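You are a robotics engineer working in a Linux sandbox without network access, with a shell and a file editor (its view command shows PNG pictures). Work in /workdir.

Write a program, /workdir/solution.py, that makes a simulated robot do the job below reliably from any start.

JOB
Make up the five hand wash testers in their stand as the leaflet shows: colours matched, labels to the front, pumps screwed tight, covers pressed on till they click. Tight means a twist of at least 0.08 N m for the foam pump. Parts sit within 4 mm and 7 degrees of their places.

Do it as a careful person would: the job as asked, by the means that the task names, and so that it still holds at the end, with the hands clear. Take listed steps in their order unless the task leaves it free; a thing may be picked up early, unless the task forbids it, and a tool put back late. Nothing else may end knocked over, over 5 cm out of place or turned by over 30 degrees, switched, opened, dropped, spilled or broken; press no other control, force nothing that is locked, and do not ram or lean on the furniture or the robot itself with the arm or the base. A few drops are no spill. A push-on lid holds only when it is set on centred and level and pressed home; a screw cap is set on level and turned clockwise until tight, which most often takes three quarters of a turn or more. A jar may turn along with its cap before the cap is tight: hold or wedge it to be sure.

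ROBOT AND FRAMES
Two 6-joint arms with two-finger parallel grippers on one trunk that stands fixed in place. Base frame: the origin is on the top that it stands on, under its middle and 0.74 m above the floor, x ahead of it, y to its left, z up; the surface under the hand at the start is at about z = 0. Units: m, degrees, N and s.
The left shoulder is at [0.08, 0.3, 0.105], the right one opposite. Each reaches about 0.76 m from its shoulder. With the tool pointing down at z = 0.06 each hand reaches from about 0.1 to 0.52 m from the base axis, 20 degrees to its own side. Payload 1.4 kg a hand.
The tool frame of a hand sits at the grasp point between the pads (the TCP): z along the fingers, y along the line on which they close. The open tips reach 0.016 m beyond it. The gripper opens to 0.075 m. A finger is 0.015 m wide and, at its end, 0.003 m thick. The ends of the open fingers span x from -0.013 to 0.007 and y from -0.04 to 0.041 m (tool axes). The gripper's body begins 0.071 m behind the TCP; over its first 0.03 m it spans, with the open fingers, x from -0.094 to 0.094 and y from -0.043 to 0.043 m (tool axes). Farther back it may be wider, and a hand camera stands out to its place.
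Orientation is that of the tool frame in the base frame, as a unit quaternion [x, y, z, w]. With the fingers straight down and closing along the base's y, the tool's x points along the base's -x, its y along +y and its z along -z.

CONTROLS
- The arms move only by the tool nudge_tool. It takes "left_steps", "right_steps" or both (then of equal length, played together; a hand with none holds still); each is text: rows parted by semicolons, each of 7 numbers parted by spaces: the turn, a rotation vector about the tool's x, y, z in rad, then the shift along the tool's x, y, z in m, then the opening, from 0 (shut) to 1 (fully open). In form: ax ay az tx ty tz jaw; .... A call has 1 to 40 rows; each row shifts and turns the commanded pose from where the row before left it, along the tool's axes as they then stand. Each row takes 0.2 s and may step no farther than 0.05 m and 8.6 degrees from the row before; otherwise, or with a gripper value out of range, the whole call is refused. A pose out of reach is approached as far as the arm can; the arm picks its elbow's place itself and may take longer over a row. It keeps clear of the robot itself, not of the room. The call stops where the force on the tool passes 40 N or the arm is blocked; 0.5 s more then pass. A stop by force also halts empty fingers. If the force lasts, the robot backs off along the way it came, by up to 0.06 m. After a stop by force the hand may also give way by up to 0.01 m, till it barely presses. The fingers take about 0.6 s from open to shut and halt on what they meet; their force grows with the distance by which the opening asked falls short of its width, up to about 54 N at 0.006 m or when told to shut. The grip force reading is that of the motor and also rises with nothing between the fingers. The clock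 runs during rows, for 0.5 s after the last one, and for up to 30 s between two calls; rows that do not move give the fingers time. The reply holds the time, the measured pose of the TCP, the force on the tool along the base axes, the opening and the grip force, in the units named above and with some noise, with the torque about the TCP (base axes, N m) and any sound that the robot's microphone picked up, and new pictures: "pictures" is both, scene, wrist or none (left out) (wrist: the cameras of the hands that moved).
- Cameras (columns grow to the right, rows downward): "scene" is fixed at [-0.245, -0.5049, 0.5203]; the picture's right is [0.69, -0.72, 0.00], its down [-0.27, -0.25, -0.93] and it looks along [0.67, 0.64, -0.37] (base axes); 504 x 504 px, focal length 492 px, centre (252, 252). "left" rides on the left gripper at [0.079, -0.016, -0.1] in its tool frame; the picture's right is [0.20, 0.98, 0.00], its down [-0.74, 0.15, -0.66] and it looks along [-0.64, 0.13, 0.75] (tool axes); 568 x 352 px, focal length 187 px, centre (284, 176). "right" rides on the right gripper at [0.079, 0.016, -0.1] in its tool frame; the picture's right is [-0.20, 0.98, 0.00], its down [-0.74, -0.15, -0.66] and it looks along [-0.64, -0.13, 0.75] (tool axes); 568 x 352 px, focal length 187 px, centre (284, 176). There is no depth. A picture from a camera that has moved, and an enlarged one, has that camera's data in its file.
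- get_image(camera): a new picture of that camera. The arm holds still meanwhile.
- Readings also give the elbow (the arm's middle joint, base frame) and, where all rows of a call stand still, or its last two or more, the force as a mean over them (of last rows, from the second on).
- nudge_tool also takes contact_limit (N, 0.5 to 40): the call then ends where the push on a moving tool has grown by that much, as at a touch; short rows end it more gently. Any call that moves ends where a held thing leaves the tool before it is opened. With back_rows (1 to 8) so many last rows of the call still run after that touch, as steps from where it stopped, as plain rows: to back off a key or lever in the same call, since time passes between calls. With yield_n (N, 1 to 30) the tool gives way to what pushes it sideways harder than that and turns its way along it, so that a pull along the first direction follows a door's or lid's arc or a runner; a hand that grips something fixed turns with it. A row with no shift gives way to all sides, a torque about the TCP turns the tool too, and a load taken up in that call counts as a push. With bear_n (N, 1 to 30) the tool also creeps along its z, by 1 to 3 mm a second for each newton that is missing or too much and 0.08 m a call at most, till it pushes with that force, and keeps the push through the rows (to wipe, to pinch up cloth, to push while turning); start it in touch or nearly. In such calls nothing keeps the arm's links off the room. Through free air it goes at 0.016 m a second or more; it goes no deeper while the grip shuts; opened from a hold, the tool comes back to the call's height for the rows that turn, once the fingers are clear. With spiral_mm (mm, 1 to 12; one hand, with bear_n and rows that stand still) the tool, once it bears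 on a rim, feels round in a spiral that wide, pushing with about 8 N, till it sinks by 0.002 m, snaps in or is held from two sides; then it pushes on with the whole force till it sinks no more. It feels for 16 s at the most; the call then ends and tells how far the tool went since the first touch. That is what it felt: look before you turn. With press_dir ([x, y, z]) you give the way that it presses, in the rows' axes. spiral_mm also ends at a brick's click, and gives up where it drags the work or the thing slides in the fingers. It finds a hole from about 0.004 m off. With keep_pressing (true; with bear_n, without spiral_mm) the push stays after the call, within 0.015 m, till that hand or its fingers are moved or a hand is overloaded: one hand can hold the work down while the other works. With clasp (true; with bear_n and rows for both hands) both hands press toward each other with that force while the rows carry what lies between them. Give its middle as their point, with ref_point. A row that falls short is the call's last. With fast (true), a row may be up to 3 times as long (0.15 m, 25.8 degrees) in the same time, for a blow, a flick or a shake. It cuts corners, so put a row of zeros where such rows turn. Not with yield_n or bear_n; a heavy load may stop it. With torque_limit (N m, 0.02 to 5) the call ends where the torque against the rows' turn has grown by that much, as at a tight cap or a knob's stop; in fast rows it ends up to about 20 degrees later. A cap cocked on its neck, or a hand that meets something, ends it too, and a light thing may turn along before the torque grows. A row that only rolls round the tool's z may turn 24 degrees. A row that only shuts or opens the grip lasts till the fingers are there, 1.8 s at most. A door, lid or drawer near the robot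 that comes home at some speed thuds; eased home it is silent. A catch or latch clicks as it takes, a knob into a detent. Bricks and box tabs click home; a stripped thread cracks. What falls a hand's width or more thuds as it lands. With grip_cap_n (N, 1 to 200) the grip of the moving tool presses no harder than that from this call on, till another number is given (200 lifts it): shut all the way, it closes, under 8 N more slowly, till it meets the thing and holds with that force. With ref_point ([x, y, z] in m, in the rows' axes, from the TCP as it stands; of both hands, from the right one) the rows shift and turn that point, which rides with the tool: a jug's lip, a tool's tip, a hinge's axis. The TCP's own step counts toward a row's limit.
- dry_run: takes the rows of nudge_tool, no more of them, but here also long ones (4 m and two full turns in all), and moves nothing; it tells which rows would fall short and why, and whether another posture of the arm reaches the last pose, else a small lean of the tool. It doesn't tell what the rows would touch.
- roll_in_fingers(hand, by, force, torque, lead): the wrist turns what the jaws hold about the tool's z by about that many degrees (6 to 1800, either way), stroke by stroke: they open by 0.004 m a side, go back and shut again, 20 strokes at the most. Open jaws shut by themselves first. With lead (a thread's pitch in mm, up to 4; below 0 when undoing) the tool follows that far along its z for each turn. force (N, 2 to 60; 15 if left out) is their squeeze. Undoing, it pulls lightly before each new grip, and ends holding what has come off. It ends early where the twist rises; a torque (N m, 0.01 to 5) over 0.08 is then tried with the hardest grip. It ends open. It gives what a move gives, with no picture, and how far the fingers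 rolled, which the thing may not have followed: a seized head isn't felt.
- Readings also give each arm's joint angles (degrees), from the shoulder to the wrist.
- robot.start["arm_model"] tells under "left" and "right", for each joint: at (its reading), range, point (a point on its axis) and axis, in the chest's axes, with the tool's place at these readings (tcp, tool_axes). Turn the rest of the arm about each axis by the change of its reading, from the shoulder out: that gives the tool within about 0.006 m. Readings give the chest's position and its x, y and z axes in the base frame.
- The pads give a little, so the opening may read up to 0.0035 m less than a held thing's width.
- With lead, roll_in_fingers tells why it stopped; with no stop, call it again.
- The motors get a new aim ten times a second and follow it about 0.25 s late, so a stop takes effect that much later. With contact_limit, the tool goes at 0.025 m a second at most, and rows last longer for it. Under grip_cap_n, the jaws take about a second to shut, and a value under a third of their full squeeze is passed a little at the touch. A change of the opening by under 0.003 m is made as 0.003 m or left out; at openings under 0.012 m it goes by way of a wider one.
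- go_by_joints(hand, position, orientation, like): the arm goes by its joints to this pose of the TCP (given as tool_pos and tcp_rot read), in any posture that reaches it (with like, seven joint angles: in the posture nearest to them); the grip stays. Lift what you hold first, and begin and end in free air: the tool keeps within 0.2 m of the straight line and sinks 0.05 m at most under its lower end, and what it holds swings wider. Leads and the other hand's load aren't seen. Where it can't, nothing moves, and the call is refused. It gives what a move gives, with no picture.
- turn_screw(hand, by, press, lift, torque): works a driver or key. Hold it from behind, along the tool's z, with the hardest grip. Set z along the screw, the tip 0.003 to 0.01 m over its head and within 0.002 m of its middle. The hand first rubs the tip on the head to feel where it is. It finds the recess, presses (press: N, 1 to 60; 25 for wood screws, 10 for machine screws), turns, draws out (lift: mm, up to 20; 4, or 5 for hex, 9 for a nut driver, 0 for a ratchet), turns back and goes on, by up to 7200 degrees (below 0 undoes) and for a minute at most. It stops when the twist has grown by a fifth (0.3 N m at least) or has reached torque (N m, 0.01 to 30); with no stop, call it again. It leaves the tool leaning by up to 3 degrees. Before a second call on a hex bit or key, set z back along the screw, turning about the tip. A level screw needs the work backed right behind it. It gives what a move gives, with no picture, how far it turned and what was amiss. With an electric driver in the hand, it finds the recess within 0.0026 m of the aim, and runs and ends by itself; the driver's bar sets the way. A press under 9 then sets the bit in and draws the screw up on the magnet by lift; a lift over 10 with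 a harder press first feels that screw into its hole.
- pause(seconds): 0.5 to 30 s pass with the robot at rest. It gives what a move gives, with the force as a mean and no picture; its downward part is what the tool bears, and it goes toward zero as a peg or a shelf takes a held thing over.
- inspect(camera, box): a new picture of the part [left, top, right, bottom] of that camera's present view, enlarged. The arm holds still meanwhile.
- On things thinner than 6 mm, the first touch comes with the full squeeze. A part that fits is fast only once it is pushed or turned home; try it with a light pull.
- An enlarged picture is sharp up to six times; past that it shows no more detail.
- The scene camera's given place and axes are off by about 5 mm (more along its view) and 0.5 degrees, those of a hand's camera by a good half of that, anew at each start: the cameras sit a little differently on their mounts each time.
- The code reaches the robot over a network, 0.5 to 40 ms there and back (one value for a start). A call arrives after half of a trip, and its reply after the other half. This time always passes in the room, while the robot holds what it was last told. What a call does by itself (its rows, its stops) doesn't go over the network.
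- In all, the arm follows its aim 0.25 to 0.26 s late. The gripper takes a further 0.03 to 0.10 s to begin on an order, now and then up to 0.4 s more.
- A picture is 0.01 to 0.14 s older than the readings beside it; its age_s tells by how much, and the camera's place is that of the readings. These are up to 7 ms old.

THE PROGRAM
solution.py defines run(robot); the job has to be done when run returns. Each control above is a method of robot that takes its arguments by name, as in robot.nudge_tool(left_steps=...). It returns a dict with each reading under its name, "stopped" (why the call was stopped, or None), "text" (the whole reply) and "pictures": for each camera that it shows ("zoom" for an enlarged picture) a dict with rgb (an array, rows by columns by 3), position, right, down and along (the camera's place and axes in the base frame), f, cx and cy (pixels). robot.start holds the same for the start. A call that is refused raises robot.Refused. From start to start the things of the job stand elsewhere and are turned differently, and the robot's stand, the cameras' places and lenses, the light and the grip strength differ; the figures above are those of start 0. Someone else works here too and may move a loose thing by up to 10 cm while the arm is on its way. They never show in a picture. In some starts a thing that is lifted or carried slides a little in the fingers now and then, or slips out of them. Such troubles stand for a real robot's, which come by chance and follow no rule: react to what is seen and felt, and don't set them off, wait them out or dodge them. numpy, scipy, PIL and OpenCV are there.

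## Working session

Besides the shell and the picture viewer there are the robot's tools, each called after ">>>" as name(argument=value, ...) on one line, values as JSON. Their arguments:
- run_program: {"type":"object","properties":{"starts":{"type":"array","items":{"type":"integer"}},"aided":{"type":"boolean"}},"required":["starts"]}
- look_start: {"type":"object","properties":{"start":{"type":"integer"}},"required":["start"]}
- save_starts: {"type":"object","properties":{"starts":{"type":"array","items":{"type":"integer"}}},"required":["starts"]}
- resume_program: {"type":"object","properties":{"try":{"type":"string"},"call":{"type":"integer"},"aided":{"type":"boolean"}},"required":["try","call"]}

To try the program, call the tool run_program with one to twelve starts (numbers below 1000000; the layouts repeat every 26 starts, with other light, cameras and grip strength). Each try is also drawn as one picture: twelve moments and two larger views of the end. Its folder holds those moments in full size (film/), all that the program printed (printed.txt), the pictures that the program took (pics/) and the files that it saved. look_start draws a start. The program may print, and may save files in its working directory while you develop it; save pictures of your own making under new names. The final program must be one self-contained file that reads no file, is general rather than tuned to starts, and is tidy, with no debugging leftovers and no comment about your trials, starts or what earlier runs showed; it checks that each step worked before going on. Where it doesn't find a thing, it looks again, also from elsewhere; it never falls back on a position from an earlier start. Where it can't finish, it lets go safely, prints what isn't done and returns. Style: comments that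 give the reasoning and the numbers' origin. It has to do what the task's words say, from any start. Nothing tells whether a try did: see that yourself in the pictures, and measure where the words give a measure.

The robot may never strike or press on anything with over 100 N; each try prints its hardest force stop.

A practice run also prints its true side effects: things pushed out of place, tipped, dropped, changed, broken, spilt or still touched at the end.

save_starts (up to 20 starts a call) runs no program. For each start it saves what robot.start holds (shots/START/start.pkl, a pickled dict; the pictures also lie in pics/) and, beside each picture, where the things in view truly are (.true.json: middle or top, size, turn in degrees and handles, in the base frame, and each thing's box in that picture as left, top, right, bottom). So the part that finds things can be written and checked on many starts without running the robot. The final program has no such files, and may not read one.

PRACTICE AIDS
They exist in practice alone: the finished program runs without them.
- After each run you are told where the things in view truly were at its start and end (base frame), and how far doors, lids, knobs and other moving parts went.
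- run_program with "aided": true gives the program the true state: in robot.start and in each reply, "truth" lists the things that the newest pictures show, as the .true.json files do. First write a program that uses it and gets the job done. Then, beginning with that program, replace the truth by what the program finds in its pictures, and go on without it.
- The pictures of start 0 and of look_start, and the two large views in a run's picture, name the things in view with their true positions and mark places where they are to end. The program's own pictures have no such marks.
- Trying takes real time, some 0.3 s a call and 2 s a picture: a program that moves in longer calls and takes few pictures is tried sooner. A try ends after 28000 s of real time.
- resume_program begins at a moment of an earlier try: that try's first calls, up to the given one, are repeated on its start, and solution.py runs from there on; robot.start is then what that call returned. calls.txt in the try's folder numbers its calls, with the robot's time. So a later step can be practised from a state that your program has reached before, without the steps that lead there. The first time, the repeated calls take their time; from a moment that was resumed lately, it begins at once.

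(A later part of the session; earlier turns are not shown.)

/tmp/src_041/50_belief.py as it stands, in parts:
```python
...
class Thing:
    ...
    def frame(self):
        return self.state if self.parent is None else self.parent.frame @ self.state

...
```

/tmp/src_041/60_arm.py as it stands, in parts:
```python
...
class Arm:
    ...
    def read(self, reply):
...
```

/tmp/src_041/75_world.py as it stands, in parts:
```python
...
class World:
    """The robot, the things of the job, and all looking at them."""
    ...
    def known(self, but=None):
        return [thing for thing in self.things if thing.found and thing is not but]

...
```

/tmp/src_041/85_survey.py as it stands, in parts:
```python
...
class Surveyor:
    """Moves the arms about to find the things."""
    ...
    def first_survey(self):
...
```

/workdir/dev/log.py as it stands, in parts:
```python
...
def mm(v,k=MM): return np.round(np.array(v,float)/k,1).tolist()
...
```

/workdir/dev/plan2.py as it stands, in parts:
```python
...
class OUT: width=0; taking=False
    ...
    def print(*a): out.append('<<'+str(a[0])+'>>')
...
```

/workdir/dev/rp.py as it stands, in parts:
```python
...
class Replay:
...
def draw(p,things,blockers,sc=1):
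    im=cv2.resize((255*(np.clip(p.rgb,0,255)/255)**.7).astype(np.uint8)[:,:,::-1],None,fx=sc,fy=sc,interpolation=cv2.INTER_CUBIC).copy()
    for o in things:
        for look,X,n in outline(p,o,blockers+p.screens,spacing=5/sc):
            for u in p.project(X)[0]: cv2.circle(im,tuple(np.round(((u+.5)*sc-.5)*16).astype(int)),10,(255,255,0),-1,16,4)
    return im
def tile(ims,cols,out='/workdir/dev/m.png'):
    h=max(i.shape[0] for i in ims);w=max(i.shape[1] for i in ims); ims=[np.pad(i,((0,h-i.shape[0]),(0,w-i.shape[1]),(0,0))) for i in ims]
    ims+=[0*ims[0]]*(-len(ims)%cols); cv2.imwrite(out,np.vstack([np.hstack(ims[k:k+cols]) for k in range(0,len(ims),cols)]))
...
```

```bash
cd /workdir; cat src/50_belief.py src/70_search.py; cat dev/t19.py
```

```text
# ---------------------------------------------------------------- what is believed

class Thing:
    """Something with a place. It rides on its parent: a hand, the stand, a bottle or nothing.

    `askew` tells that it does not rest flat on the top, so that its height and lean are not known beforehand.
    `facing` sums up the signs that it is believed the right way round. `origin` is where it was last taken from.
    """

    def __init__(self, shape, state=None, parent=None, colour=None, name=None):
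        self.shape, self.state, self.parent, self.colour, self.name = shape, state, parent, colour, name
        self.slot, self.found, self.askew, self.facing, self.origin = None, False, False, 0.0, state

    @property
    def frame(self):
        return self.state if self.parent is None else self.parent.frame @ self.state

    def adjust(self, state, step):
        self.state = twisted(state, step)

    def motion(self, n):
        """How it moves (shift at the base origin, turn) with each of the filter's n numbers."""
        M = np.zeros((6, n)) if self.parent is None else self.parent.motion(n)
        if self.slot is not None:
            M[:, self.slot] = own_axes(self.frame)
        return M


class Part(Thing):
    """A bottle, pump or cover, which is to end at `seat` in the frame of `base`.

    `shunned` lists the arms and hand poses with which a step on it went wrong.
    """

    def __init__(self, kind, colour, base):
        super().__init__(kind.shape, np.eye(4), colour=colour, name=f"{colour} {kind.name}")
        self.kind, self.base = kind, base
        self.seat = pose((POCKET_X[colour] * (kind is BOTTLES), 0, kind.seat))
        self.fast = self.sought = self.in_the_way = False
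        self.moves, self.fastenings, self.shunned = 0, 0, []

    @property
    def goal(self):
        return self.base.frame @ self.seat

    @property
    def placed(self):
        """Whether it is on its base; a bottle also has to be right down, with its label to the front."""
        seated = self.state[0, 0] > 0.9 and self.state[2, 3] < self.kind.seat + 4 * MM
        return self.found and self.parent is self.base and (seated or self.kind is not BOTTLES)

    @property
    def upright(self):
        return lean_of(self.frame) < 25 * DEG


class Belief:
    """One Kalman filter over all that is known only roughly: cameras, joints and things.

    The readings are degrees off and the pockets leave under a millimetre, so every picture is used to
    correct the arm that took it as well as the things that it shows.
    """

    def __init__(self):
        self.P, self.members = np.zeros((0, 0)), []

    def admit(self, member, sigmas):
        member.slot = slice(len(self.P), len(self.P) + len(sigmas))
        self.P = block_diag(self.P, np.diag(np.square(sigmas)))
        self.members.append(member)
        return member

    def put(self, thing, frame, parent=None):
        """Starts a thing afresh at a place; doubt() then says how well that is known."""
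        thing.parent, thing.state = parent, frame if parent is None else inverse(parent.frame) @ frame
        self.P[thing.slot, :] = self.P[:, thing.slot] = 0

    def attach(self, thing, parent):
        """Lets a thing ride on another parent from now on, and keeps all that is known of its place."""
        n, frame = len(self.P), thing.frame
        F = np.eye(n)
        F[thing.slot] = np.linalg.solve(own_axes(frame), thing.motion(n) - (parent.motion(n) if parent else 0))
        self.P = F @ self.P @ F.T
        thing.parent, thing.state = parent, inverse(parent.frame) @ frame if parent else frame

    def doubt(self, thing, shift_mm, turn_deg, axes=None):
        """Adds doubt along and about the axes of the frame `axes`; by default upright ones at its middle."""
        T = thing.frame
        axes = pose(place(T, thing.shape.middle)) if axes is None else axes
        sigmas = np.r_[np.multiply(shift_mm, MM), np.multiply(turn_deg, DEG)]
        M = np.linalg.solve(own_axes(T), own_axes(axes)) * sigmas
        self.P[thing.slot, thing.slot] += M @ M.T

    def save(self):
        return self.P.copy(), [(m, m.state, getattr(m, "parent", None)) for m in self.members]

    def restore(self, saved):
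        self.P = saved[0].copy()
        for member, state, parent in saved[1]:
            member.parent = parent
            member.adjust(state, np.zeros(member.slot.stop - member.slot.start))

    def fit(self, pictures, things, blockers, start=None):
        """Moves the belief until the things' outlines lie on the pictures' edges.

        `start` is a first guess at the correction. Returns for each thing how many outline points
        should show, and at how many of them an edge was found.
        """
        n, before = len(self.P), [m.state for m in self.members]
        total, first_reach, dropped, P = np.zeros(n) if start is None else start, {}, set(), self.P
        for narrowing in (1, 0.45, 0.2, 0) if start is None else (0.45, 0.3, 0.2, 0):
            for member, state in zip(self.members, before):
                member.adjust(state, total[member.slot])
            groups = []
            for picture in pictures:
                lens = picture.follow_camera(n)
                for thing in things:
                    group = Edges(picture, thing, blockers, thing.motion(n) - lens)
                    if len(group.pull):
                        key = (picture, thing)
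                        group.search(max(3, round(narrowing * first_reach.setdefault(key, group.spread(self.P)))))
                        group.used = key not in dropped
                        groups.append(group)
            step = np.zeros(n)
            for patience in (3, 1.5, 1, 1):
                A, b = np.zeros((n, n)), np.zeros(n)
                for group in groups:
                    if group.used:
                        weighted = group.pull.T * group.weights(step, patience)
                        A += group.motion.T @ (weighted @ group.pull) @ group.motion
                        b += group.motion.T @ (weighted @ group.offset)
                P = np.linalg.solve(np.eye(n) + self.P @ A, self.P)
                step = P @ (b + A @ total) - total
            total = total + step
            # What still finds few edges is elsewhere or hidden, and must not pull at the rest.
            if narrowing < 0.3:
                met = {p: np.concatenate([[1]] + [g.matched(step) for g in groups if g.picture is p]).mean() for p in pictures}
                dropped = {(g.picture, g.thing) for g in groups if g.matched(step).mean() < 0.3 or met[g.picture] < 0.25}
        for member, state in zip(self.members, before):
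            member.adjust(state, total[member.slot])
        self.P = (P + P.T) / 2
        for picture in pictures:
            picture.follow_camera(n)
        support = {thing: np.zeros(2) for thing in things}
        for group in groups:
            support[group.thing] += len(group.pull), group.matched(step).sum()
        return support


class Edges:
    """One thing's outline in one picture, and the edges found near it."""

    def __init__(self, picture, thing, blockers, motion):
        self.picture, self.thing, self.motion = picture, thing, motion
        self.pieces = outline(picture, thing, blockers + picture.screens)
        points = np.vstack([np.zeros((0, 3))] + [piece[1] for piece in self.pieces])
        normals = np.vstack([np.zeros((0, 2))] + [piece[2] for piece in self.pieces])
        pixels, depth = picture.project(points)
        along = np.c_[normals * picture.f, -((pixels - picture.centre) * normals).sum(1)] / depth[:, None]
        along = along @ picture.frame[:3, :3].T
        self.pull = np.c_[along, np.cross(points, along)]
        # Edges are found to 0.35 px and the shapes are good to 0.2 mm.
        self.noise = np.hypot(0.35, (0.2 * MM + picture.unsure) * picture.f / depth)

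    def spread(self, P):
        """How far from the outline (px) its edges may lie, by what is not yet known."""
        variance = ((self.pull @ (self.motion @ P @ self.motion.T)) * self.pull).sum(1)
        return min(2.5 * math.sqrt(np.percentile(variance + self.noise ** 2, 75)) + 2, 40)

    def search(self, reach):
        found = [self.picture.find_edges(self.picture.project(points)[0], normals, look, reach)
                 for look, points, normals in self.pieces]
        self.reach = reach
        self.offset, clear = (np.concatenate(column) for column in zip(*found))
        self.clear = clear > 0.35

    def misfit(self, step):
        return np.abs(self.offset - self.pull @ (self.motion @ step))

    def weights(self, step, patience):
        scale = patience * np.maximum(1.5 * self.noise, self.reach / 6)
        # Neighbouring points err alike, so a whole outline counts as some 25 measurements.
        return self.clear / (1 + (self.misfit(step) / scale) ** 2) ** 2 / self.noise ** 2 * min(1, 25 / len(self.noise))

    def matched(self, step):
        return self.clear & (self.misfit(step) < 2.5 * self.noise)
# ---------------------------------------------------------------- finding things

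CELL = 6 * MM
GRID = np.stack(np.meshgrid(np.arange(0.02, 0.74, CELL), np.arange(-0.5, 0.62, CELL), [0.0]), -1)
TOP = GRID.reshape(-1, 3)    # spots all over the work top
COMPASS = ring(0, 1000, n=3)[:, :2]


def paint_of(thing):
    return thing.colour or "wood"


def look_up(image, pixels):
    """The image's values at the pixels; not a number outside it."""
    x, y = np.round(pixels).astype(int).T
    inside = (x >= 0) & (y >= 0) & (x < image.shape[1]) & (y < image.shape[0])
    return np.where(inside, image[y * inside, x * inside], np.nan).T


def unexplained(picture, look, known):
    """Where the picture shows a paint that none of the known things accounts for."""
    share = picture.share(look).copy()
    for thing in known:
        if paint_of(thing) == look:
            for solid in thing.shape.solids:
                pixels, depth = picture.project(place(thing.frame, solid.coarse))
                if depth.min() > 0.015:
                    hull = cv2.convexHull(np.round(pixels).astype(np.int32))
                    cv2.fillConvexPoly(share, hull, 0)
                    cv2.polylines(share, [hull], True, 0, 3)
    return share


def outline_score(picture, share, shape, frames, tolerance):
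    """For each frame: along how much of the painted outline there is paint just inside and none outside."""
    corners = np.vstack([solid.coarse for solid in shape.painted])
    corners = corners[ConvexHull(corners).vertices]
    pixels, depth = picture.project(corners @ frames[:, :3, :3].transpose(0, 2, 1) + frames[:, None, :3, 3])
    ends = np.take_along_axis(pixels, (pixels @ COMPASS.T).argmax(1)[..., None], 1)
    sides = np.roll(ends, -1, 1) - ends
    length = np.linalg.norm(sides, axis=2) + 1e-6
    out = sides[..., ::-1] * (1, -1) / length[..., None]
    out *= np.maximum(tolerance * picture.f / np.maximum(depth.mean(1), 0.03), 2)[:, None, None]
    score = 0
    for part in (1 / 6, 1 / 2, 5 / 6):
        middle = np.clip(ends + part * sides, -1e4, 1e4)
        score = score + np.nan_to_num(look_up(share, middle - out) * (1 - look_up(share, middle + out))) / 3
    return (score * length).sum(1) / length.sum(1) * (depth.min(1) > 0.015)


def likeliest(thing, frames, pictures, known, count=3):
    """A few of the frames, unlike each other, at which the thing's outline best fits the unexplained paint."""
    shares = [unexplained(picture, paint_of(thing), known) for picture in pictures]
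    score = sum(outline_score(p, share, thing.shape, frames, 5 * MM) ** 2 for p, share in zip(pictures, shares))
    best = []
    while len(best) < count and score.max(initial=0) > 0.1:
        best.append(frames[score.argmax()])
        cosines = (frames[:, :3, :3] * best[-1][:3, :3]).sum(1)
        alike = ((np.abs(cosines[:, 0]) > 0.85) | (thing.shape in (PUMP, COVER))) & (cosines[:, 2] > 0.85)
        score[alike & (np.linalg.norm(frames[:, :3, 3] - best[-1][:3, 3], axis=1) < 0.02)] = 0
    return best


def guesses(thing, postures, pictures, known, spots):
    """The likeliest places for a thing, over one of the spots and in one of the postures (frames over the origin)."""
    hearts = (postures @ np.r_[thing.shape.painted[0].centre, 1])[:, :3]
    votes = np.zeros(len(spots))
    for picture in pictures:
        pixels, depth = picture.project(spots + hearts[0, 2] * UP)
        # Closing the gaps keeps labels and holes from outvoting the paint round them.
        share = cv2.blur(unexplained(picture, paint_of(thing), known), (3, 3))
        filled = cv2.morphologyEx(share, cv2.MORPH_CLOSE, np.ones((15, 15)))
        votes += np.nan_to_num(look_up(filled, np.clip(pixels, -1e4, 1e4))) * (depth > 0.015)
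    cells = np.argsort(-votes)[:min(1500, 16000 // len(postures))]
    cells = spots[cells[votes[cells] > 0.5]]
    centred = np.tile(shifted(postures, -hearts * (1, 1, 0)), (len(cells), 1, 1, 1))
    return likeliest(thing, shifted(centred, cells[:, None]).reshape(-1, 4, 4), pictures, known)


def tumbled(part, step_deg):
    """Postures of a part at every slant and heading, in even steps, with the middle of its paint at the origin."""
    spins = [0] if part.kind.round else range(0, 180, step_deg)
    return np.array([standing(0, 0, 0, heading) @ pose(R=rot((0, slant * DEG, 0))) @ standing(0, 0, 0, spin * DEG)
                     for slant in range(0, 181, step_deg) for spin in spins
                     for heading in np.linspace(0, 2 * math.pi, 1 + round(360 / step_deg * math.sin(slant * DEG)), False)]
                    ) @ pose(-part.shape.painted[0].centre)


def guesses_askew(part, pictures, known, spots):
    """The likeliest places for a part that has fallen onto or against something: first roughly, then finely."""
    space = np.concatenate([spots + UP * z for z in np.arange(15, 120, 10) * MM])
    around = np.array(list(itertools.product((-6, 0, 6), repeat=3))) * MM
    hearts = [place(T, part.shape.painted[0].centre) for T in guesses(part, tumbled(part, 60), pictures, known, space)]
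    fine = tumbled(part, 18 if part.kind.round else 26)
    return [frame for heart in hearts for frame in guesses(part, fine, pictures, known, heart + around)]


def slid(state):
    """The places in the hand (tool frame) that a part can reach by sliding along the pads and swinging between them."""
    slides = [pose(PAD + (x * MM, 0, z * MM), rot((0, swing * DEG, 0)))
              for x in range(-28, 29, 4) for z in range(-12, 41, 4) for swing in range(-64, 65, 8)]
    return np.array(slides) @ pose(-PAD) @ state


def along_tube(frame, pictures):
    """A lying pump's frame, turned about its collar until its tube runs along a thin line in the pictures.

    Its head may be propped up by the nozzle or by something under it, so all flatter slants are tried.
    """
    rest, collar = PUMPS.rests[1], place(frame, PUMPS.grip)
    swings, slants = (grid.ravel() * DEG for grid in np.meshgrid(np.arange(-24, 25, 2), np.arange(0, -17, -2)))
    axes = turns(UP, math.atan2(frame[1, 2], frame[0, 2]) + swings) @ turns((0, 1, 0), slants) @ rest[:3, :3]
    collar[2] = place(rest, PUMPS.grip)[2]
    tube = collar + axes[:, None, :, 2] * (np.arange(3, 40, 4) * MM - PUMPS.grip[2])[:, None]
    score = 0.05 * (slants - np.abs(swings))
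    for picture in pictures:
        pixels, depth = picture.project(tube)
        run = pixels[:, :1] - pixels[:, -1:]
        aside = run[..., ::-1] * (1, -1) / (np.linalg.norm(run, axis=2, keepdims=True) + 1e-6)
        aside = aside * np.maximum(4.5 * MM * picture.f / np.maximum(depth, 0.03), 2.5)[..., None]
        left, middle, right = (np.log(picture.sample(pixels + k * aside).mean(2) + 6) for k in (-1, 0, 1))
        lighter = np.clip(middle - np.maximum(left, right), 0, 0.2)
        score = score + (lighter * picture.shows(pixels, depth)).mean(1)
    return pose(collar, axes[score.argmax()]) @ pose(-PUMPS.grip)


def pocket_row(picture):
    """The likeliest place for the stand: five dark holes in a row, each with wood all round it."""
    light = np.log(picture.rgb.mean(2) + 6)

    def around(image, radius):
        """The image's mean on a circle about each spot, level with the stand's top."""
        pixels, depth = picture.project(TOP + ring(STAND_TOP / MM, radius, n=3)[:, None])
        return look_up(image, np.clip(pixels, -1e4, 1e4)).mean(0) * (depth.min(0) > 0.015)

    # A circle of 31 mm runs between a pocket's corners (29 mm) and the stand's sides (35 mm).
    holes = around(picture.share("wood"), 31) * np.clip(around(light, 31) - around(light, 8), 0, 0.6)
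    holes = np.nan_to_num(holes).reshape(GRID.shape[:2])
    # Widened peaks still line up when the camera is some degrees off.
    holes = holes + cv2.dilate(holes, np.ones((3, 3)))
    best = (-1, None)
    for yaw in np.arange(0, 180, 3) * DEG:
        cells = np.outer(list(POCKET_X.values()), (math.sin(yaw), math.cos(yaw))) / CELL
        score = sum(np.roll(holes, cell, (0, 1)) for cell in np.round(cells).astype(int))
        best = max(best, (score.max(), standing(*TOP[score.argmax()], yaw)), key=FIRST)
    return best[1]


def coarse_correction(belief, picture, things):
    """A first guess for a camera that may be degrees off: the best of many draws from the belief."""
    n = len(belief.P)
    values, vectors = np.linalg.eigh(belief.P)
    draws = np.random.default_rng(0).normal(size=(4000, n)) * np.sqrt(np.maximum(values, 0)) @ vectors.T
    lens, score = picture.follow_camera(n), 0
    for thing in things:
        twists = draws @ (thing.motion(n) - lens).T
        frames = np.tile(thing.frame, (len(draws), 1, 1))
        frames[:, :3] += np.cross(twists[:, 3:, None], thing.frame[None, :3], axis=1)
        frames[:, :3, 3] += twists[:, :3]
        score = score + outline_score(picture, picture.share(paint_of(thing)), thing.shape, frames, 8 * MM) * thing.shape.radius
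    return draws[np.argmax(score)]


def wall_seam(pictures, nearest):
    """The y of the dark seam at the foot of the left wall, from `nearest` outward; close by if none shows."""
    across, along = np.arange(nearest, 0.62, MM), np.arange(0.12, 0.6, 4 * MM)
    spots, score = np.stack(np.broadcast_arrays(along, across[:, None], 0.0), -1), 0
    for picture in pictures:
        pixels, depth = picture.project(np.array([spots + (0, aside * MM, 0) for aside in (-9, 0, 9)]))
        before, on, beyond = (np.log(picture.sample(each).mean(2) + 6) for each in pixels)
        score = score + (np.clip(np.minimum(before, beyond) - on, 0, 0.2) * picture.shows(pixels, depth).all(0)).mean(1)
    # Shade and grain alone score about 0.03, a seam 0.2 and more.
    return across[score.argmax()] if score.max() > 0.08 else nearest + 0.05
exec(open('/workdir/dev/rp.py').read())
from lay import truth
ims=[]
for d in sys.argv[1:]:
    R=Replay(d); S=Surveyor(R); W=S.world; t=time.time()
    try: st=S.first_survey()
    except End: print(d,'short'); continue
    print(d,'%.0fs'%(time.time()-t),compare(W,truth(int(d.split('start')[1])%26)))
    data={}
    for p in st:
        for nm,things in (('wood',[W.stand]),('rack',[W.rack]),('orange',[W.bottles[4],W.covers[4]])):
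            for t in things:
                if not t.found: continue
                s=t.shape.solids[-1 if nm=='rack' else 0]; rng=np.random.default_rng(0); u=rng.uniform(-.8,.8,(3000,3)); k=rng.integers(0,3,3000); u[np.arange(3000),k]=np.sign(u[np.arange(3000),k])*(.7 if t.shape is COVER else 1)
                X=place(t.frame,s.centre+u*s.half); px,dep=p.project(X); ok=p.shows(px,dep,3)&~hidden(p.frame[:3,3],X,W.known(t)+p.screens,.005)
                if ok.any(): data.setdefault((nm,p.camera is W.camera and 's' or 'l' if p.camera is W.camera or p.camera is W.arms[0].lens else 'r'),[]).append(p.sample(px[ok][None])[0])
    pickle.dump(data,open(f'/workdir/dev/col_{d.split("start")[1]}.pkl','wb'))
```

```bash
cd /workdir; cat dev/r2.py; cat dev/full.py; cat dev/log.py; ls runs/041_start1015 | head -30; ls runs/041_start1015/pics | head -40
```

```text
# replay a run through the current src + dev file; keeps pictures with overlays
exec(open('/workdir/dev/rp.py').read())
import traceback
exec(open('/workdir/dev/log.py').read()); Logged=lambda r:r
for f in sys.argv[2].split(','):
    if f=='own': f=sys.argv[1]+'/solution.py'
    exec(compile(open(f).read(),f,'exec'))
Logged=lambda r:r
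R=Replay(sys.argv[1]); R.dump=R.checkpoint=R.save=lambda *a:None; RESUME=R.resumed; R.base=int(RESUME.split('/ck')[-1][:-4]) if RESUME else 0; R.n=lambda:R.k+R.base; R.resume=lambda p:load_checkpoint(p,R)
if 'CK' in os.environ: RESUME=sys.argv[1]+'/ck'+os.environ['CK']+'.pkl'; R.k=int(os.environ['CK'])-R.base
class Calls:
    def __len__(s): return R.k
    def __getitem__(s,i): return CALLS[i]
SHOTS=[]; SC=int(os.environ.get("SC",1))
_fit=World.fit
def fit(self,*ps):
    r=_fit(self,*ps); globals()['W']=self
    for i,p in enumerate(ps):
        k=R.n()-len(ps)+1+i
        if not WANT or k in WANT: SHOTS.append((k,draw(p,self.known(),self.known(),SC))); PICS[k]=p
    return r
PICS={}; WANT=[int(v) for v in os.environ.get('WANT','').split()]
_shoot=World.shoot
def shoot(*a):
    if WANT and R.n()>=max(WANT): raise End()
    return _shoot(*a)
World.shoot=shoot
World.fit=fit
try: run(R)
except End: print('end of log')
except Exception as e:
    traceback.print_exc(limit=-2); tb=e.__traceback__
    while tb.tb_next: tb=tb.tb_next
    L=tb.tb_frame.f_locals
def show(ks=None,cols=3,w=None):
    d=dict(SHOTS); tile([d[k] if w is None else cv2.resize(d[k],None,fx=w/d[k].shape[0],fy=w/d[k].shape[0],interpolation=cv2.INTER_AREA) for k in ks or sorted(d)],cols)
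if len(sys.argv)>3: exec(sys.argv[3])
import traceback
NM={'bottle':'tester bottle','pump':'foam pump','cover':'pump cover'}
def instrument(robot,trace):
    def note(*a): trace.append(f'{robot.t:5.0f}s c{robot.n()} '+' '.join(map(str,a)))
    def tr(part):
        T=[t for t in (robot.truth or []) if t['name']==NM[part.kind.name]]
        if not T: return ''
        c=place(part.frame,part.shape.middle); t=min(T,key=lambda t:size(np.array(t['centre'])-c)); return f"true-est {mm(t['centre']-c)} z{t['centre'][2]} yaw{t['yaw']} tilt{t['tilt']}"
    def wrap_(cls,name,before=None,after=None):
        f=getattr(cls,name)
        def g(s,*a,**k):
            if before: before(s,*a,**k)
            try: r=f(s,*a,**k)
            except Trouble as e:
                robot.why=str(e)
                if not hasattr(e,'told') and 'torque' not in str(e): e.told=1; note('!!',name,e)
                raise
            except Exception as e:
                if not hasattr(e,'told'): e.told=1; note('!!BUG',name,traceback.format_exc(limit=-3)); print('BUG')
                raise
            if after: after(s,r,*a,**k)
            return r
        setattr(cls,name,g)
    def tilt(T): return round(math.degrees(math.acos(min(1,-T[2,2]))))
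    wrap_(Job,'advance',before=lambda s,parts: robot.checkpoint(s))
    wrap_(Handler,'take',lambda s,p,c: note('TAKE',p.name,c.arm.side,f'cost {c.cost:.1f} w {c.width/MM:.0f} tilt {tilt(p.frame@c.grasp)} lean {lean_of(p.frame)/DEG:.0f} facing {p.facing:.1f}',mm(p.frame[:3,3]),tr(p)),
          lambda s,r,p,c: note('  held',mm(c.arm.width),'share',robot.share,mmdeg(gap(pose(PAD),p.state@c.grasp@pose(PAD))),tr(p)))
    wrap_(Planner,'destination',after=lambda s,r,arm,*c,**k: note('  to','home' if r[0] else ('stopover',mm(r[1][:3,3]),round(lean_of(r[1])/DEG)),'tilt',tilt(r[1]@inverse(arm.held.state))))
    def gate0(s,arm,*a): robot.mark=robot.n()
    wrap_(Handler,'pass_gate',gate0,lambda s,r,arm,spin,h,*tol: note('  gate',mm(h),'OK' if r else 'CAUGHT','n',(robot.n()-robot.mark)//4,mmdeg(gap(arm.held.goal@spin,arm.held.frame)),tr(arm.held)))
    wrap_(Handler,'measure',after=lambda s,r,arm,p,g: note('  measure',p.name,r if r is None else mm(r),'lean',round(lean_of(p.frame)/DEG),'share',round(share_met(robot.sup[p]),2),'twist',getattr(robot,'twist',None),tr(p)))
    wrap_(Job,'stroke',after=lambda s,r,arm,*a: robot.why and note('    stop:',robot.why[:110]),before=lambda s,*a: setattr(robot,'why',''))
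    wrap_(Job,'screw',lambda s,p: note('SCREW',p.name),lambda s,r,p: note('  fast',p.fast))
    wrap_(Job,'press',lambda s,p: note('PRESS',p.name),lambda s,r,p: note('  fast',p.fast,'force',robot.peak))
    def lr0(s): robot.lr=(robot.n(),[p.name for p in s.world.things if not p.found],[(p.colour,round(p.facing,1)) for p in s.world.bottles if p.facing<1.5],[p for p in s.world.parts if not p.found])
    wrap_(Surveyor,'look_round',lr0,lambda s,r: robot.n()>robot.lr[0] and note('LOOKED ROUND from',*robot.lr[:3],[(p.name,p.found,mm(p.frame[:3,3]),round(lean_of(p.frame)/DEG),tr(p)) for p in robot.lr[3]]))
    robot.share=0
    def fit1(s,r,*p): robot.sup=r
    wrap_(World,'fit',after=fit1)
    def ex0(s,arm,p): robot.st=p.state
    def ex1(s,r,arm,p):
        robot.share=round(float(r),2); g=gap(robot.st@pose(p.kind.grip),p.state@pose(p.kind.grip))
        if p is arm.held and (size(g[:3])>2.5*MM or size(g[3:])>4*DEG or r<.35): note('    slid',mmdeg(g),'share',robot.share,tr(p))
    wrap_(Surveyor,'examine',ex0,ex1)
    wrap_(World,'relocate',after=lambda s,r,t,share,*a: note('  RELOCATE',t.name,round(share,2),r))
    wrap_(Surveyor,'seen_on_base',after=lambda s,r,arm,p,*a: r or note('  NOT ON BASE',p.name,tr(p)))
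    wrap_(Surveyor,'shift',after=lambda s,r,arm,c: r and note('   shift',arm.side,mm(arm.frame[:3,3])))
    wrap_(Job,'first_survey',after=lambda s,r: note('SURVEY',[t.name for t in s.world.things if not t.found],'wall',mm(s.planner.fixed[-1].shape.low[1]),'cpu %.0f'%time.process_time()))
    wrap_(Job,'finish',after=lambda s,r: note('END',[p.name for p in s.world.parts if not s.done(p)]))
    wrap_(Job,'work',after=None); wrap_(Job,'recover'); wrap_(Job,'work_through')
    seen=[]
    def shot(s,r,*a):
        hands=[arm.frame[:3,3] for arm in s.arms]
        for t in robot.truth or []:
            c=np.array(t['centre']); old=[x for x in seen if x[0]==t['name']]
            if min([size(x[1]-c) for x in old]+[1])>.004:
                seen.append((t['name'],c))
                if t['name'] in list(NM.values())+['tester stand','pump holder'] and (t['name']!='foam pump' or abs(c[2]-.081)>.003) and old and robot.n()>22 and min(size(h-c) for h in hands)>.075 and not (RESUME and len(robot.calls)<12): note('  TRUE NEW',t['name'],mm(c),t['yaw'],t.get('tilt'))
    wrap_(World,'shoot',after=shot)
    def fu0(s,pic,sup,w): robot.was={p:(p.found,p.frame) for p in s.parts}
    def fu1(s,r,pic,sup,w):
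        for p,(f,T) in robot.was.items():
            if f!=p.found or size(gap(T,p.frame)[:3])>2*MM: note('  MOVED',p.name,p.found,mmdeg(gap(T,p.frame)),sup.get(p),tr(p))
    wrap_(World,'follow_up',fu0,fu1)
    wrap_(World,'reverse',lambda s,t,h: robot.n()>31 and note('  FLIP',t.name,round(t.facing,2),tr(t) if t is not s.stand else ''))
    def sent(s,r,aims,**k):
        if s.opening==0: robot.twist=s.reading('ft_torque')[2]
        if s.opening==0 and not s.held and s.reading('contact_force')[2]>3: robot.peak=s.reading('contact_force')[2]
        h=[l for l in s.reply['text'].splitlines() if l.startswith('heard')]
        if h: note('  ',h)
    robot.peak=0; wrap_(Arm,'send',after=sent)
    robot.moves=[]
    def f0(s,path,pace=1.0,free=True,**k): robot.f=(s.side,s.q.copy(),np.array(path[-1]),s.sag.copy(),free,pace,bool(s.held))
    wrap_(Arm,'follow',f0,lambda s,r,*a,**k: robot.moves.append(robot.f+(s.q.copy(),)))
    return note
def MAIN(J):
    if not RESUME: J.first_survey()
    J.work(); J.finish()
def run(robot):
    robot=Logged(robot); trace=[]; note=instrument(robot,trace); t0=time.process_time(); w0=time.time()
    try:
        if RESUME:
            J=robot.resume(RESUME)
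            J.__dict__.setdefault('parked',{a:a.eased(own_side(a,*PARKED)) for a in J.arms}); J.__dict__.setdefault('lookouts',[(a,a.eased(own_side(a,*v))) for v in LOOKOUTS[:4] for a in J.arms])
            for p in J.world.parts: p.__dict__={**vars(Part(p.kind,p.colour,p.base)),**p.__dict__}
        else: J=Job(robot)
        MAIN(J)
    except Exception:
        trace.append(traceback.format_exc()); print(traceback.format_exc(limit=-2)[-500:])
    finally:
        robot.dump(); robot.save('trace.txt','\n'.join(trace).encode()+b'\n'); robot.save('moves.pkl',pickle.dumps(robot.moves)); robot.trace=trace; print('cpu %.0f wall %.0f'%(time.process_time()-t0,time.time()-w0))
import pickle,time
RESUME=None
class Logged:
    """practice only: records every call"""
    def __init__(s,robot):
        s.r=robot; s.start=robot.start; s.Refused=robot.Refused; s.calls=[]; s.truth=robot.start.get('truth'); s.t=0
    def __getattr__(s,name):
        def call(**kw):
            if name=='nudge_tool': kw.setdefault('pictures','none')
            try: r=getattr(s.r,name)(**kw)
            except s.Refused as e: s.calls.append((name,kw,str(e))); raise
            s.t=r.get('time',s.t)
            if r.get('truth'): s.truth=r['truth']
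            q=dict(r); q['pictures']={c:{k:v for k,v in p.items() if k!='rgb'} for c,p in r.get('pictures',{}).items()}
            s.calls.append((name,kw,q)); return r
        return call
    def dump(s): pickle.dump((s.start,s.calls,RESUME),open('log.pkl','wb'))
    def checkpoint(s,S):
        G={id(v):k for k,v in globals().items() if isinstance(v,(type,Shape,Kind,Thing))}
        class P(pickle.Pickler):
            def persistent_id(_,o): return 'robot' if o is s else G.get(id(o))
        with open(f'ck{len(s.calls)+s.base}.pkl','wb') as f: fs=S.__dict__.pop('first_survey',None); P(f).dump(S)
    base=0
    def n(s): return len(s.calls)+s.base
    def save(s,name,data): open(name,"wb").write(data)
    def resume(s,path):
        s.base=int(path.split('/ck')[-1][:-4]); return load_checkpoint(path,s)
def load_checkpoint(path,robot):
    class U(pickle.Unpickler):
        def persistent_load(_,k): return robot if k=='robot' else globals()[k]
    S=U(open(path,'rb')).load()
    for p in S.world.parts: p.__dict__.setdefault('in_the_way',False)
    for a in S.arms:
        a.__dict__.setdefault('free_at',0.); a.__dict__.setdefault('trail',[a.q])
        if 1:
            shoulder,elbow,wrist,hinge=a.chain.points[1:5]; crest=elbow+.06*unit(np.cross(np.cross(wrist-elbow,UP),wrist-elbow)); motor=hinge+.04*unit((hinge-wrist)@a.chain.axes[4]*a.chain.axes[4])
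            a.knuckles=[(1,(shoulder+2*elbow)/3,.045),(2,elbow,.054),(3,hinge,.045),(3,motor,.035)]+[(2,p,.04) for p in [*np.linspace(crest,wrist,5),elbow+(0,a.sign*.05,0)]]
    return S
def mm(v,k=MM): return np.round(np.array(v,float)/k,1).tolist()
def mmdeg(g): return ' '.join(f'{v/MM:.1f}' for v in g[:3])+' / '+' '.join(f'{v/DEG:.1f}' for v in g[3:])
calls.txt
ck113.pkl
film
film.png
log.pkl
moves.pkl
pics
printed.txt
solution.py
trace.txt
000_left.json
000_left.png
000_right.json
000_right.png
000_scene.json
000_scene.png
008_left.json
008_left.png
012_left.json
012_left.png
016_left.json
016_left.png
019_left.json
019_left.png
025_right.json
025_right.png
029_right.json
029_right.png
033_right.json
033_right.png
036_right.json
036_right.png
037_scene.json
037_scene.png
038_scene.json
038_scene.png
039_left.json
039_left.png
040_right.json
040_right.png
046_right.json
046_right.png
053_left.json
053_left.png
059_right.json
059_right.png
065_left.json
065_left.png
066_scene.json
066_scene.png
```

```bash
cd /workdir; cat dev/rp.py | head -60; cat > dev/t51.py <<'E'
# survey replay with a log of every fit: python3 dev/t51.py runs/X [calls to draw]
exec(open('/workdir/dev/rp.py').read())
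exec(open('/workdir/dev/log.py').read())
d=sys.argv[1]; R=Replay(d); S=Surveyor(R); W=S.world; want=[int(a) for a in sys.argv[2:]]; SH=[]; order=[]
_fit=World.fit
def fit(self,*ps):
    r=_fit(self,*ps); p=ps[0]
    tot=sum(r.values(),np.zeros(2))
    print('fit',p.k,'%d/%d'%(tot[1],tot[0]),'stand %d/%d'%tuple(r[W.stand][::-1]),'known',len(W.known()),mm(W.stand.frame[:3,3]),'%.1f'%(math.degrees(math.atan2(W.stand.frame[1,0],W.stand.frame[0,0]))))
    if p.k in want: SH.append(draw(p,self.known(),self.known(),1))
    return r
World.fit=fit
_dev=World.develop
def dev(self,*a):
    p=_dev(self,*a); p.k=R.k; return p
World.develop=dev
_fs=World.find_stand
def fs(self,ps):
    _fs(self,ps); print('stand',self.stand.found,mm(W.stand.frame[:3,3]))
World.find_stand=fs
try: S.first_survey()
except End: print('short')
if SH: tile([cv2.resize(s,None,fx=352/s.shape[0],fy=352/s.shape[0]) for s in SH[:12]],3)
E
python3 dev/t51.py runs/041_start1015 7 10 13 16 21 24 27 30 31 | head -50
```

```text
# offline replay helpers
import pickle,sys,glob,time,os
os.environ["OPENBLAS_NUM_THREADS"]="1"
for f in sorted(glob.glob('/workdir/src/*.py')): exec(compile(open(f).read(),f,'exec'))
np.set_printoptions(precision=2,suppress=True,linewidth=170)
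class End(BaseException): pass
class Replay:
    class Refused(Exception): pass
    def __init__(s,d):
        s.d=d; s.start,s.calls,s.resumed=(pickle.load(open(d+'/log.pkl','rb'))+(None,))[:3]; s.k=0; F=iter(sorted((f for f in glob.glob(d+'/pics/*.png') if '/000_' not in f),key=lambda f:int(f.split('/')[-1].split('_')[0])))
        s.files={k+1:{c:next(F,None) for c in sorted(r['pictures'])} for k,(n,kw,r) in enumerate(s.calls) if not isinstance(r,str)}; s.truth=s.start.get('truth'); s.t=0
    def __getattr__(s,name):
        def call(**kw):
            if name=='dry_run' and (s.k>=len(s.calls) or s.calls[s.k][0]!=name): return {'every row is in reach':True}
            while s.k<len(s.calls) and s.calls[s.k][0]!=name: print('   (skip',s.k+1,s.calls[s.k][0],'wanted',name,')'); s.k+=1
            if s.k>=len(s.calls): raise End()
            n,k0,r=s.calls[s.k]; s.k+=1
            if isinstance(r,str): raise s.Refused(r)
            r=dict(r); s.t=r.get('time',s.t); s.truth=r.get('truth') or s.truth
            r['pictures']={c:dict(p,rgb=cv2.imdecode(p['rgb'],1) if 'rgb' in p else cv2.imread(s.files[s.k][c])[:,:,::-1]) for c,p in r['pictures'].items()}
            return r
        return call
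def draw(p,things,blockers,sc=1):
    im=cv2.resize((255*(np.clip(p.rgb,0,255)/255)**.7).astype(np.uint8)[:,:,::-1],None,fx=sc,fy=sc,interpolation=cv2.INTER_CUBIC).copy()
    for o in things:
        for look,X,n in outline(p,o,blockers+p.screens,spacing=5/sc):
            for u in p.project(X)[0]: cv2.circle(im,tuple(np.round(((u+.5)*sc-.5)*16).astype(int)),10,(255,255,0),-1,16,4)
    return im
def tile(ims,cols,out='/workdir/dev/m.png'):
    h=max(i.shape[0] for i in ims);w=max(i.shape[1] for i in ims); ims=[np.pad(i,((0,h-i.shape[0]),(0,w-i.shape[1]),(0,0))) for i in ims]
    ims+=[0*ims[0]]*(-len(ims)%cols); cv2.imwrite(out,np.vstack([np.hstack(ims[k:k+cols]) for k in range(0,len(ims),cols)]))
NAMES={'bottle':'tester bottle','pump':'foam pump','cover':'pump cover','stand':'tester stand'}
def compare(W,truth):
    # errors after the best planar alignment
    rows=[]
    for t in W.known():
        nm=NAMES.get(t.name.split()[-1]); c=place(t.frame,t.shape.middle); T=[x for x in truth if x['name']==nm]
        if T: x=min(T,key=lambda x:size(x['centre']-c)); rows.append((t,c,np.array(x['centre']),x))
    if len(rows)<3: return 'too few'
    A=np.array([r[1] for r in rows]);B=np.array([r[2] for r in rows]); w=np.ones(len(A))
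    for it in range(6):
        x=np.linalg.lstsq(np.vstack([np.c_[w,0*w,-A[:,1]*w],np.c_[0*w,w,A[:,0]*w]]),np.r_[(B-A)[:,0]*w,(B-A)[:,1]*w],rcond=None)[0]
        e=B-A-np.c_[x[0]-x[2]*A[:,1],x[1]+x[2]*A[:,0],0*w]; d=np.linalg.norm(e,axis=1)/MM; w=1/(1+(d/3)**2)
    bad=[f'{r[0].name}:{dd:.0f}mm' for r,dd in zip(rows,d) if dd>4]
    bad+=[f'{r[0].name}:yaw{wrap(yaw_of(r[0].frame)+x[2]-r[3]["yaw"]*DEG)/DEG:.0f}' for r in rows if r[0].shape in(BOTTLE,STAND) and abs(wrap(yaw_of(r[0].frame)+x[2]-r[3]['yaw']*DEG))>4*DEG]
    return f'gauge {x[0]/MM:.0f},{x[1]/MM:.0f},{x[2]/DEG:.1f} median {np.median(d):.1f} bad {bad} missing {[t.name for t in W.things if not t.found]}'
stand True [302.2, 45.6, 0.0]
fit 0 72/90 stand 72/90 known 1 [304.6, 44.0, -0.0] 89.3
fit 0 72/89 stand 72/89 known 1 [302.0, 45.1, -0.0] -90.5
fit 0 29/30 stand 29/30 known 1 [308.3, 50.2, -0.0] -89.9
fit 7 0/239 stand 0/239 known 1 [308.3, 50.2, -0.0] -89.9
fit 10 21/48 stand 21/48 known 1 [308.0, 48.9, -0.0] 90.1
fit 13 0/135 stand 0/135 known 1 [308.0, 48.9, -0.0] 90.1
fit 16 0/168 stand 0/168 known 1 [308.0, 48.9, -0.0] 90.1
fit 21 168/200 stand 168/200 known 1 [308.3, 48.8, -0.0] 90.2
fit 24 46/46 stand 46/46 known 1 [308.4, 48.4, -0.0] 90.2
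fit 27 117/142 stand 117/142 known 1 [308.4, 48.4, -0.0] 90.2
fit 30 125/158 stand 125/158 known 1 [308.6, 48.3, -0.0] 90.2
fit 31 88/101 stand 88/101 known 1 [308.7, 48.3, -0.0] -89.8
fit 0 71/89 stand 71/89 known 1 [308.6, 48.3, -0.0] -89.8
fit 0 75/89 stand 75/89 known 1 [308.5, 48.2, -0.0] -89.8
fit 0 29/31 stand 29/31 known 1 [308.6, 48.5, -0.0] -89.8
fit 7 0/233 stand 0/233 known 1 [308.6, 48.5, -0.0] -89.8
fit 10 23/48 stand 23/48 known 1 [308.6, 48.5, -0.0] -89.8
fit 13 0/135 stand 0/135 known 1 [308.6, 48.5, -0.0] -89.8
fit 16 0/166 stand 0/166 known 1 [308.6, 48.5, -0.0] -89.8
fit 21 171/199 stand 171/199 known 1 [308.6, 48.4, -0.0] 90.3
fit 24 46/46 stand 46/46 known 1 [308.6, 48.2, -0.0] 90.3
fit 27 114/142 stand 114/142 known 1 [308.6, 48.3, -0.0] 90.3
fit 30 125/158 stand 125/158 known 1 [308.7, 48.2, -0.0] 90.3
fit 31 89/102 stand 89/102 known 1 [308.7, 48.1, -0.0] -89.7
fit 0 96/115 stand 72/90 known 2 [307.9, 47.1, -0.0] -89.8
fit 0 74/101 stand 74/89 known 2 [307.8, 47.1, -0.0] -89.8
fit 0 29/31 stand 29/31 known 2 [307.9, 47.2, -0.0] -89.8
fit 7 0/260 stand 0/233 known 2 [307.9, 47.2, -0.0] -89.8
fit 10 24/56 stand 24/48 known 2 [307.9, 47.2, -0.0] -89.8
fit 13 0/137 stand 0/135 known 2 [307.9, 47.2, -0.0] -89.8
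fit 16 0/161 stand 0/161 known 2 [307.9, 47.2, -0.0] -89.8
fit 21 197/230 stand 171/199 known 2 [308.0, 47.5, 0.0] 90.2
fit 24 45/45 stand 45/45 known 2 [308.0, 47.5, 0.0] -89.8
fit 27 133/163 stand 113/142 known 2 [308.0, 47.5, 0.0] -89.8
fit 30 143/178 stand 126/159 known 2 [308.0, 47.5, 0.1] -89.8
fit 31 103/118 stand 90/104 known 2 [308.0, 47.5, 0.1] -89.8
fit 0 245/310 stand 77/97 known 16 [307.8, 47.6, 0.1] -89.8
fit 0 0/339 stand 0/91 known 16 [307.8, 47.6, 0.1] -89.8
fit 0 158/207 stand 29/30 known 16 [307.9, 47.6, 0.1] -89.9
fit 7 0/518 stand 0/225 known 16 [307.9, 47.6, 0.1] -89.9
fit 10 0/126 stand 0/51 known 16 [307.9, 47.6, 0.1] -89.9
fit 13 0/339 stand 0/134 known 16 [307.9, 47.6, 0.1] -89.9
fit 16 0/308 stand 0/157 known 16 [307.9, 47.6, 0.1] -89.9
fit 21 380/473 stand 173/200 known 16 [307.8, 47.6, 0.1] -89.9
fit 24 120/156 stand 45/45 known 16 [307.8, 47.6, 0.1] -89.8
fit 27 273/357 stand 110/142 known 16 [307.8, 47.6, 0.1] -89.9
fit 30 260/330 stand 122/159 known 16 [307.8, 47.5, 0.2] -89.9
fit 31 267/338 stand 91/105 known 16 [307.8, 47.5, 0.2] -89.9
```

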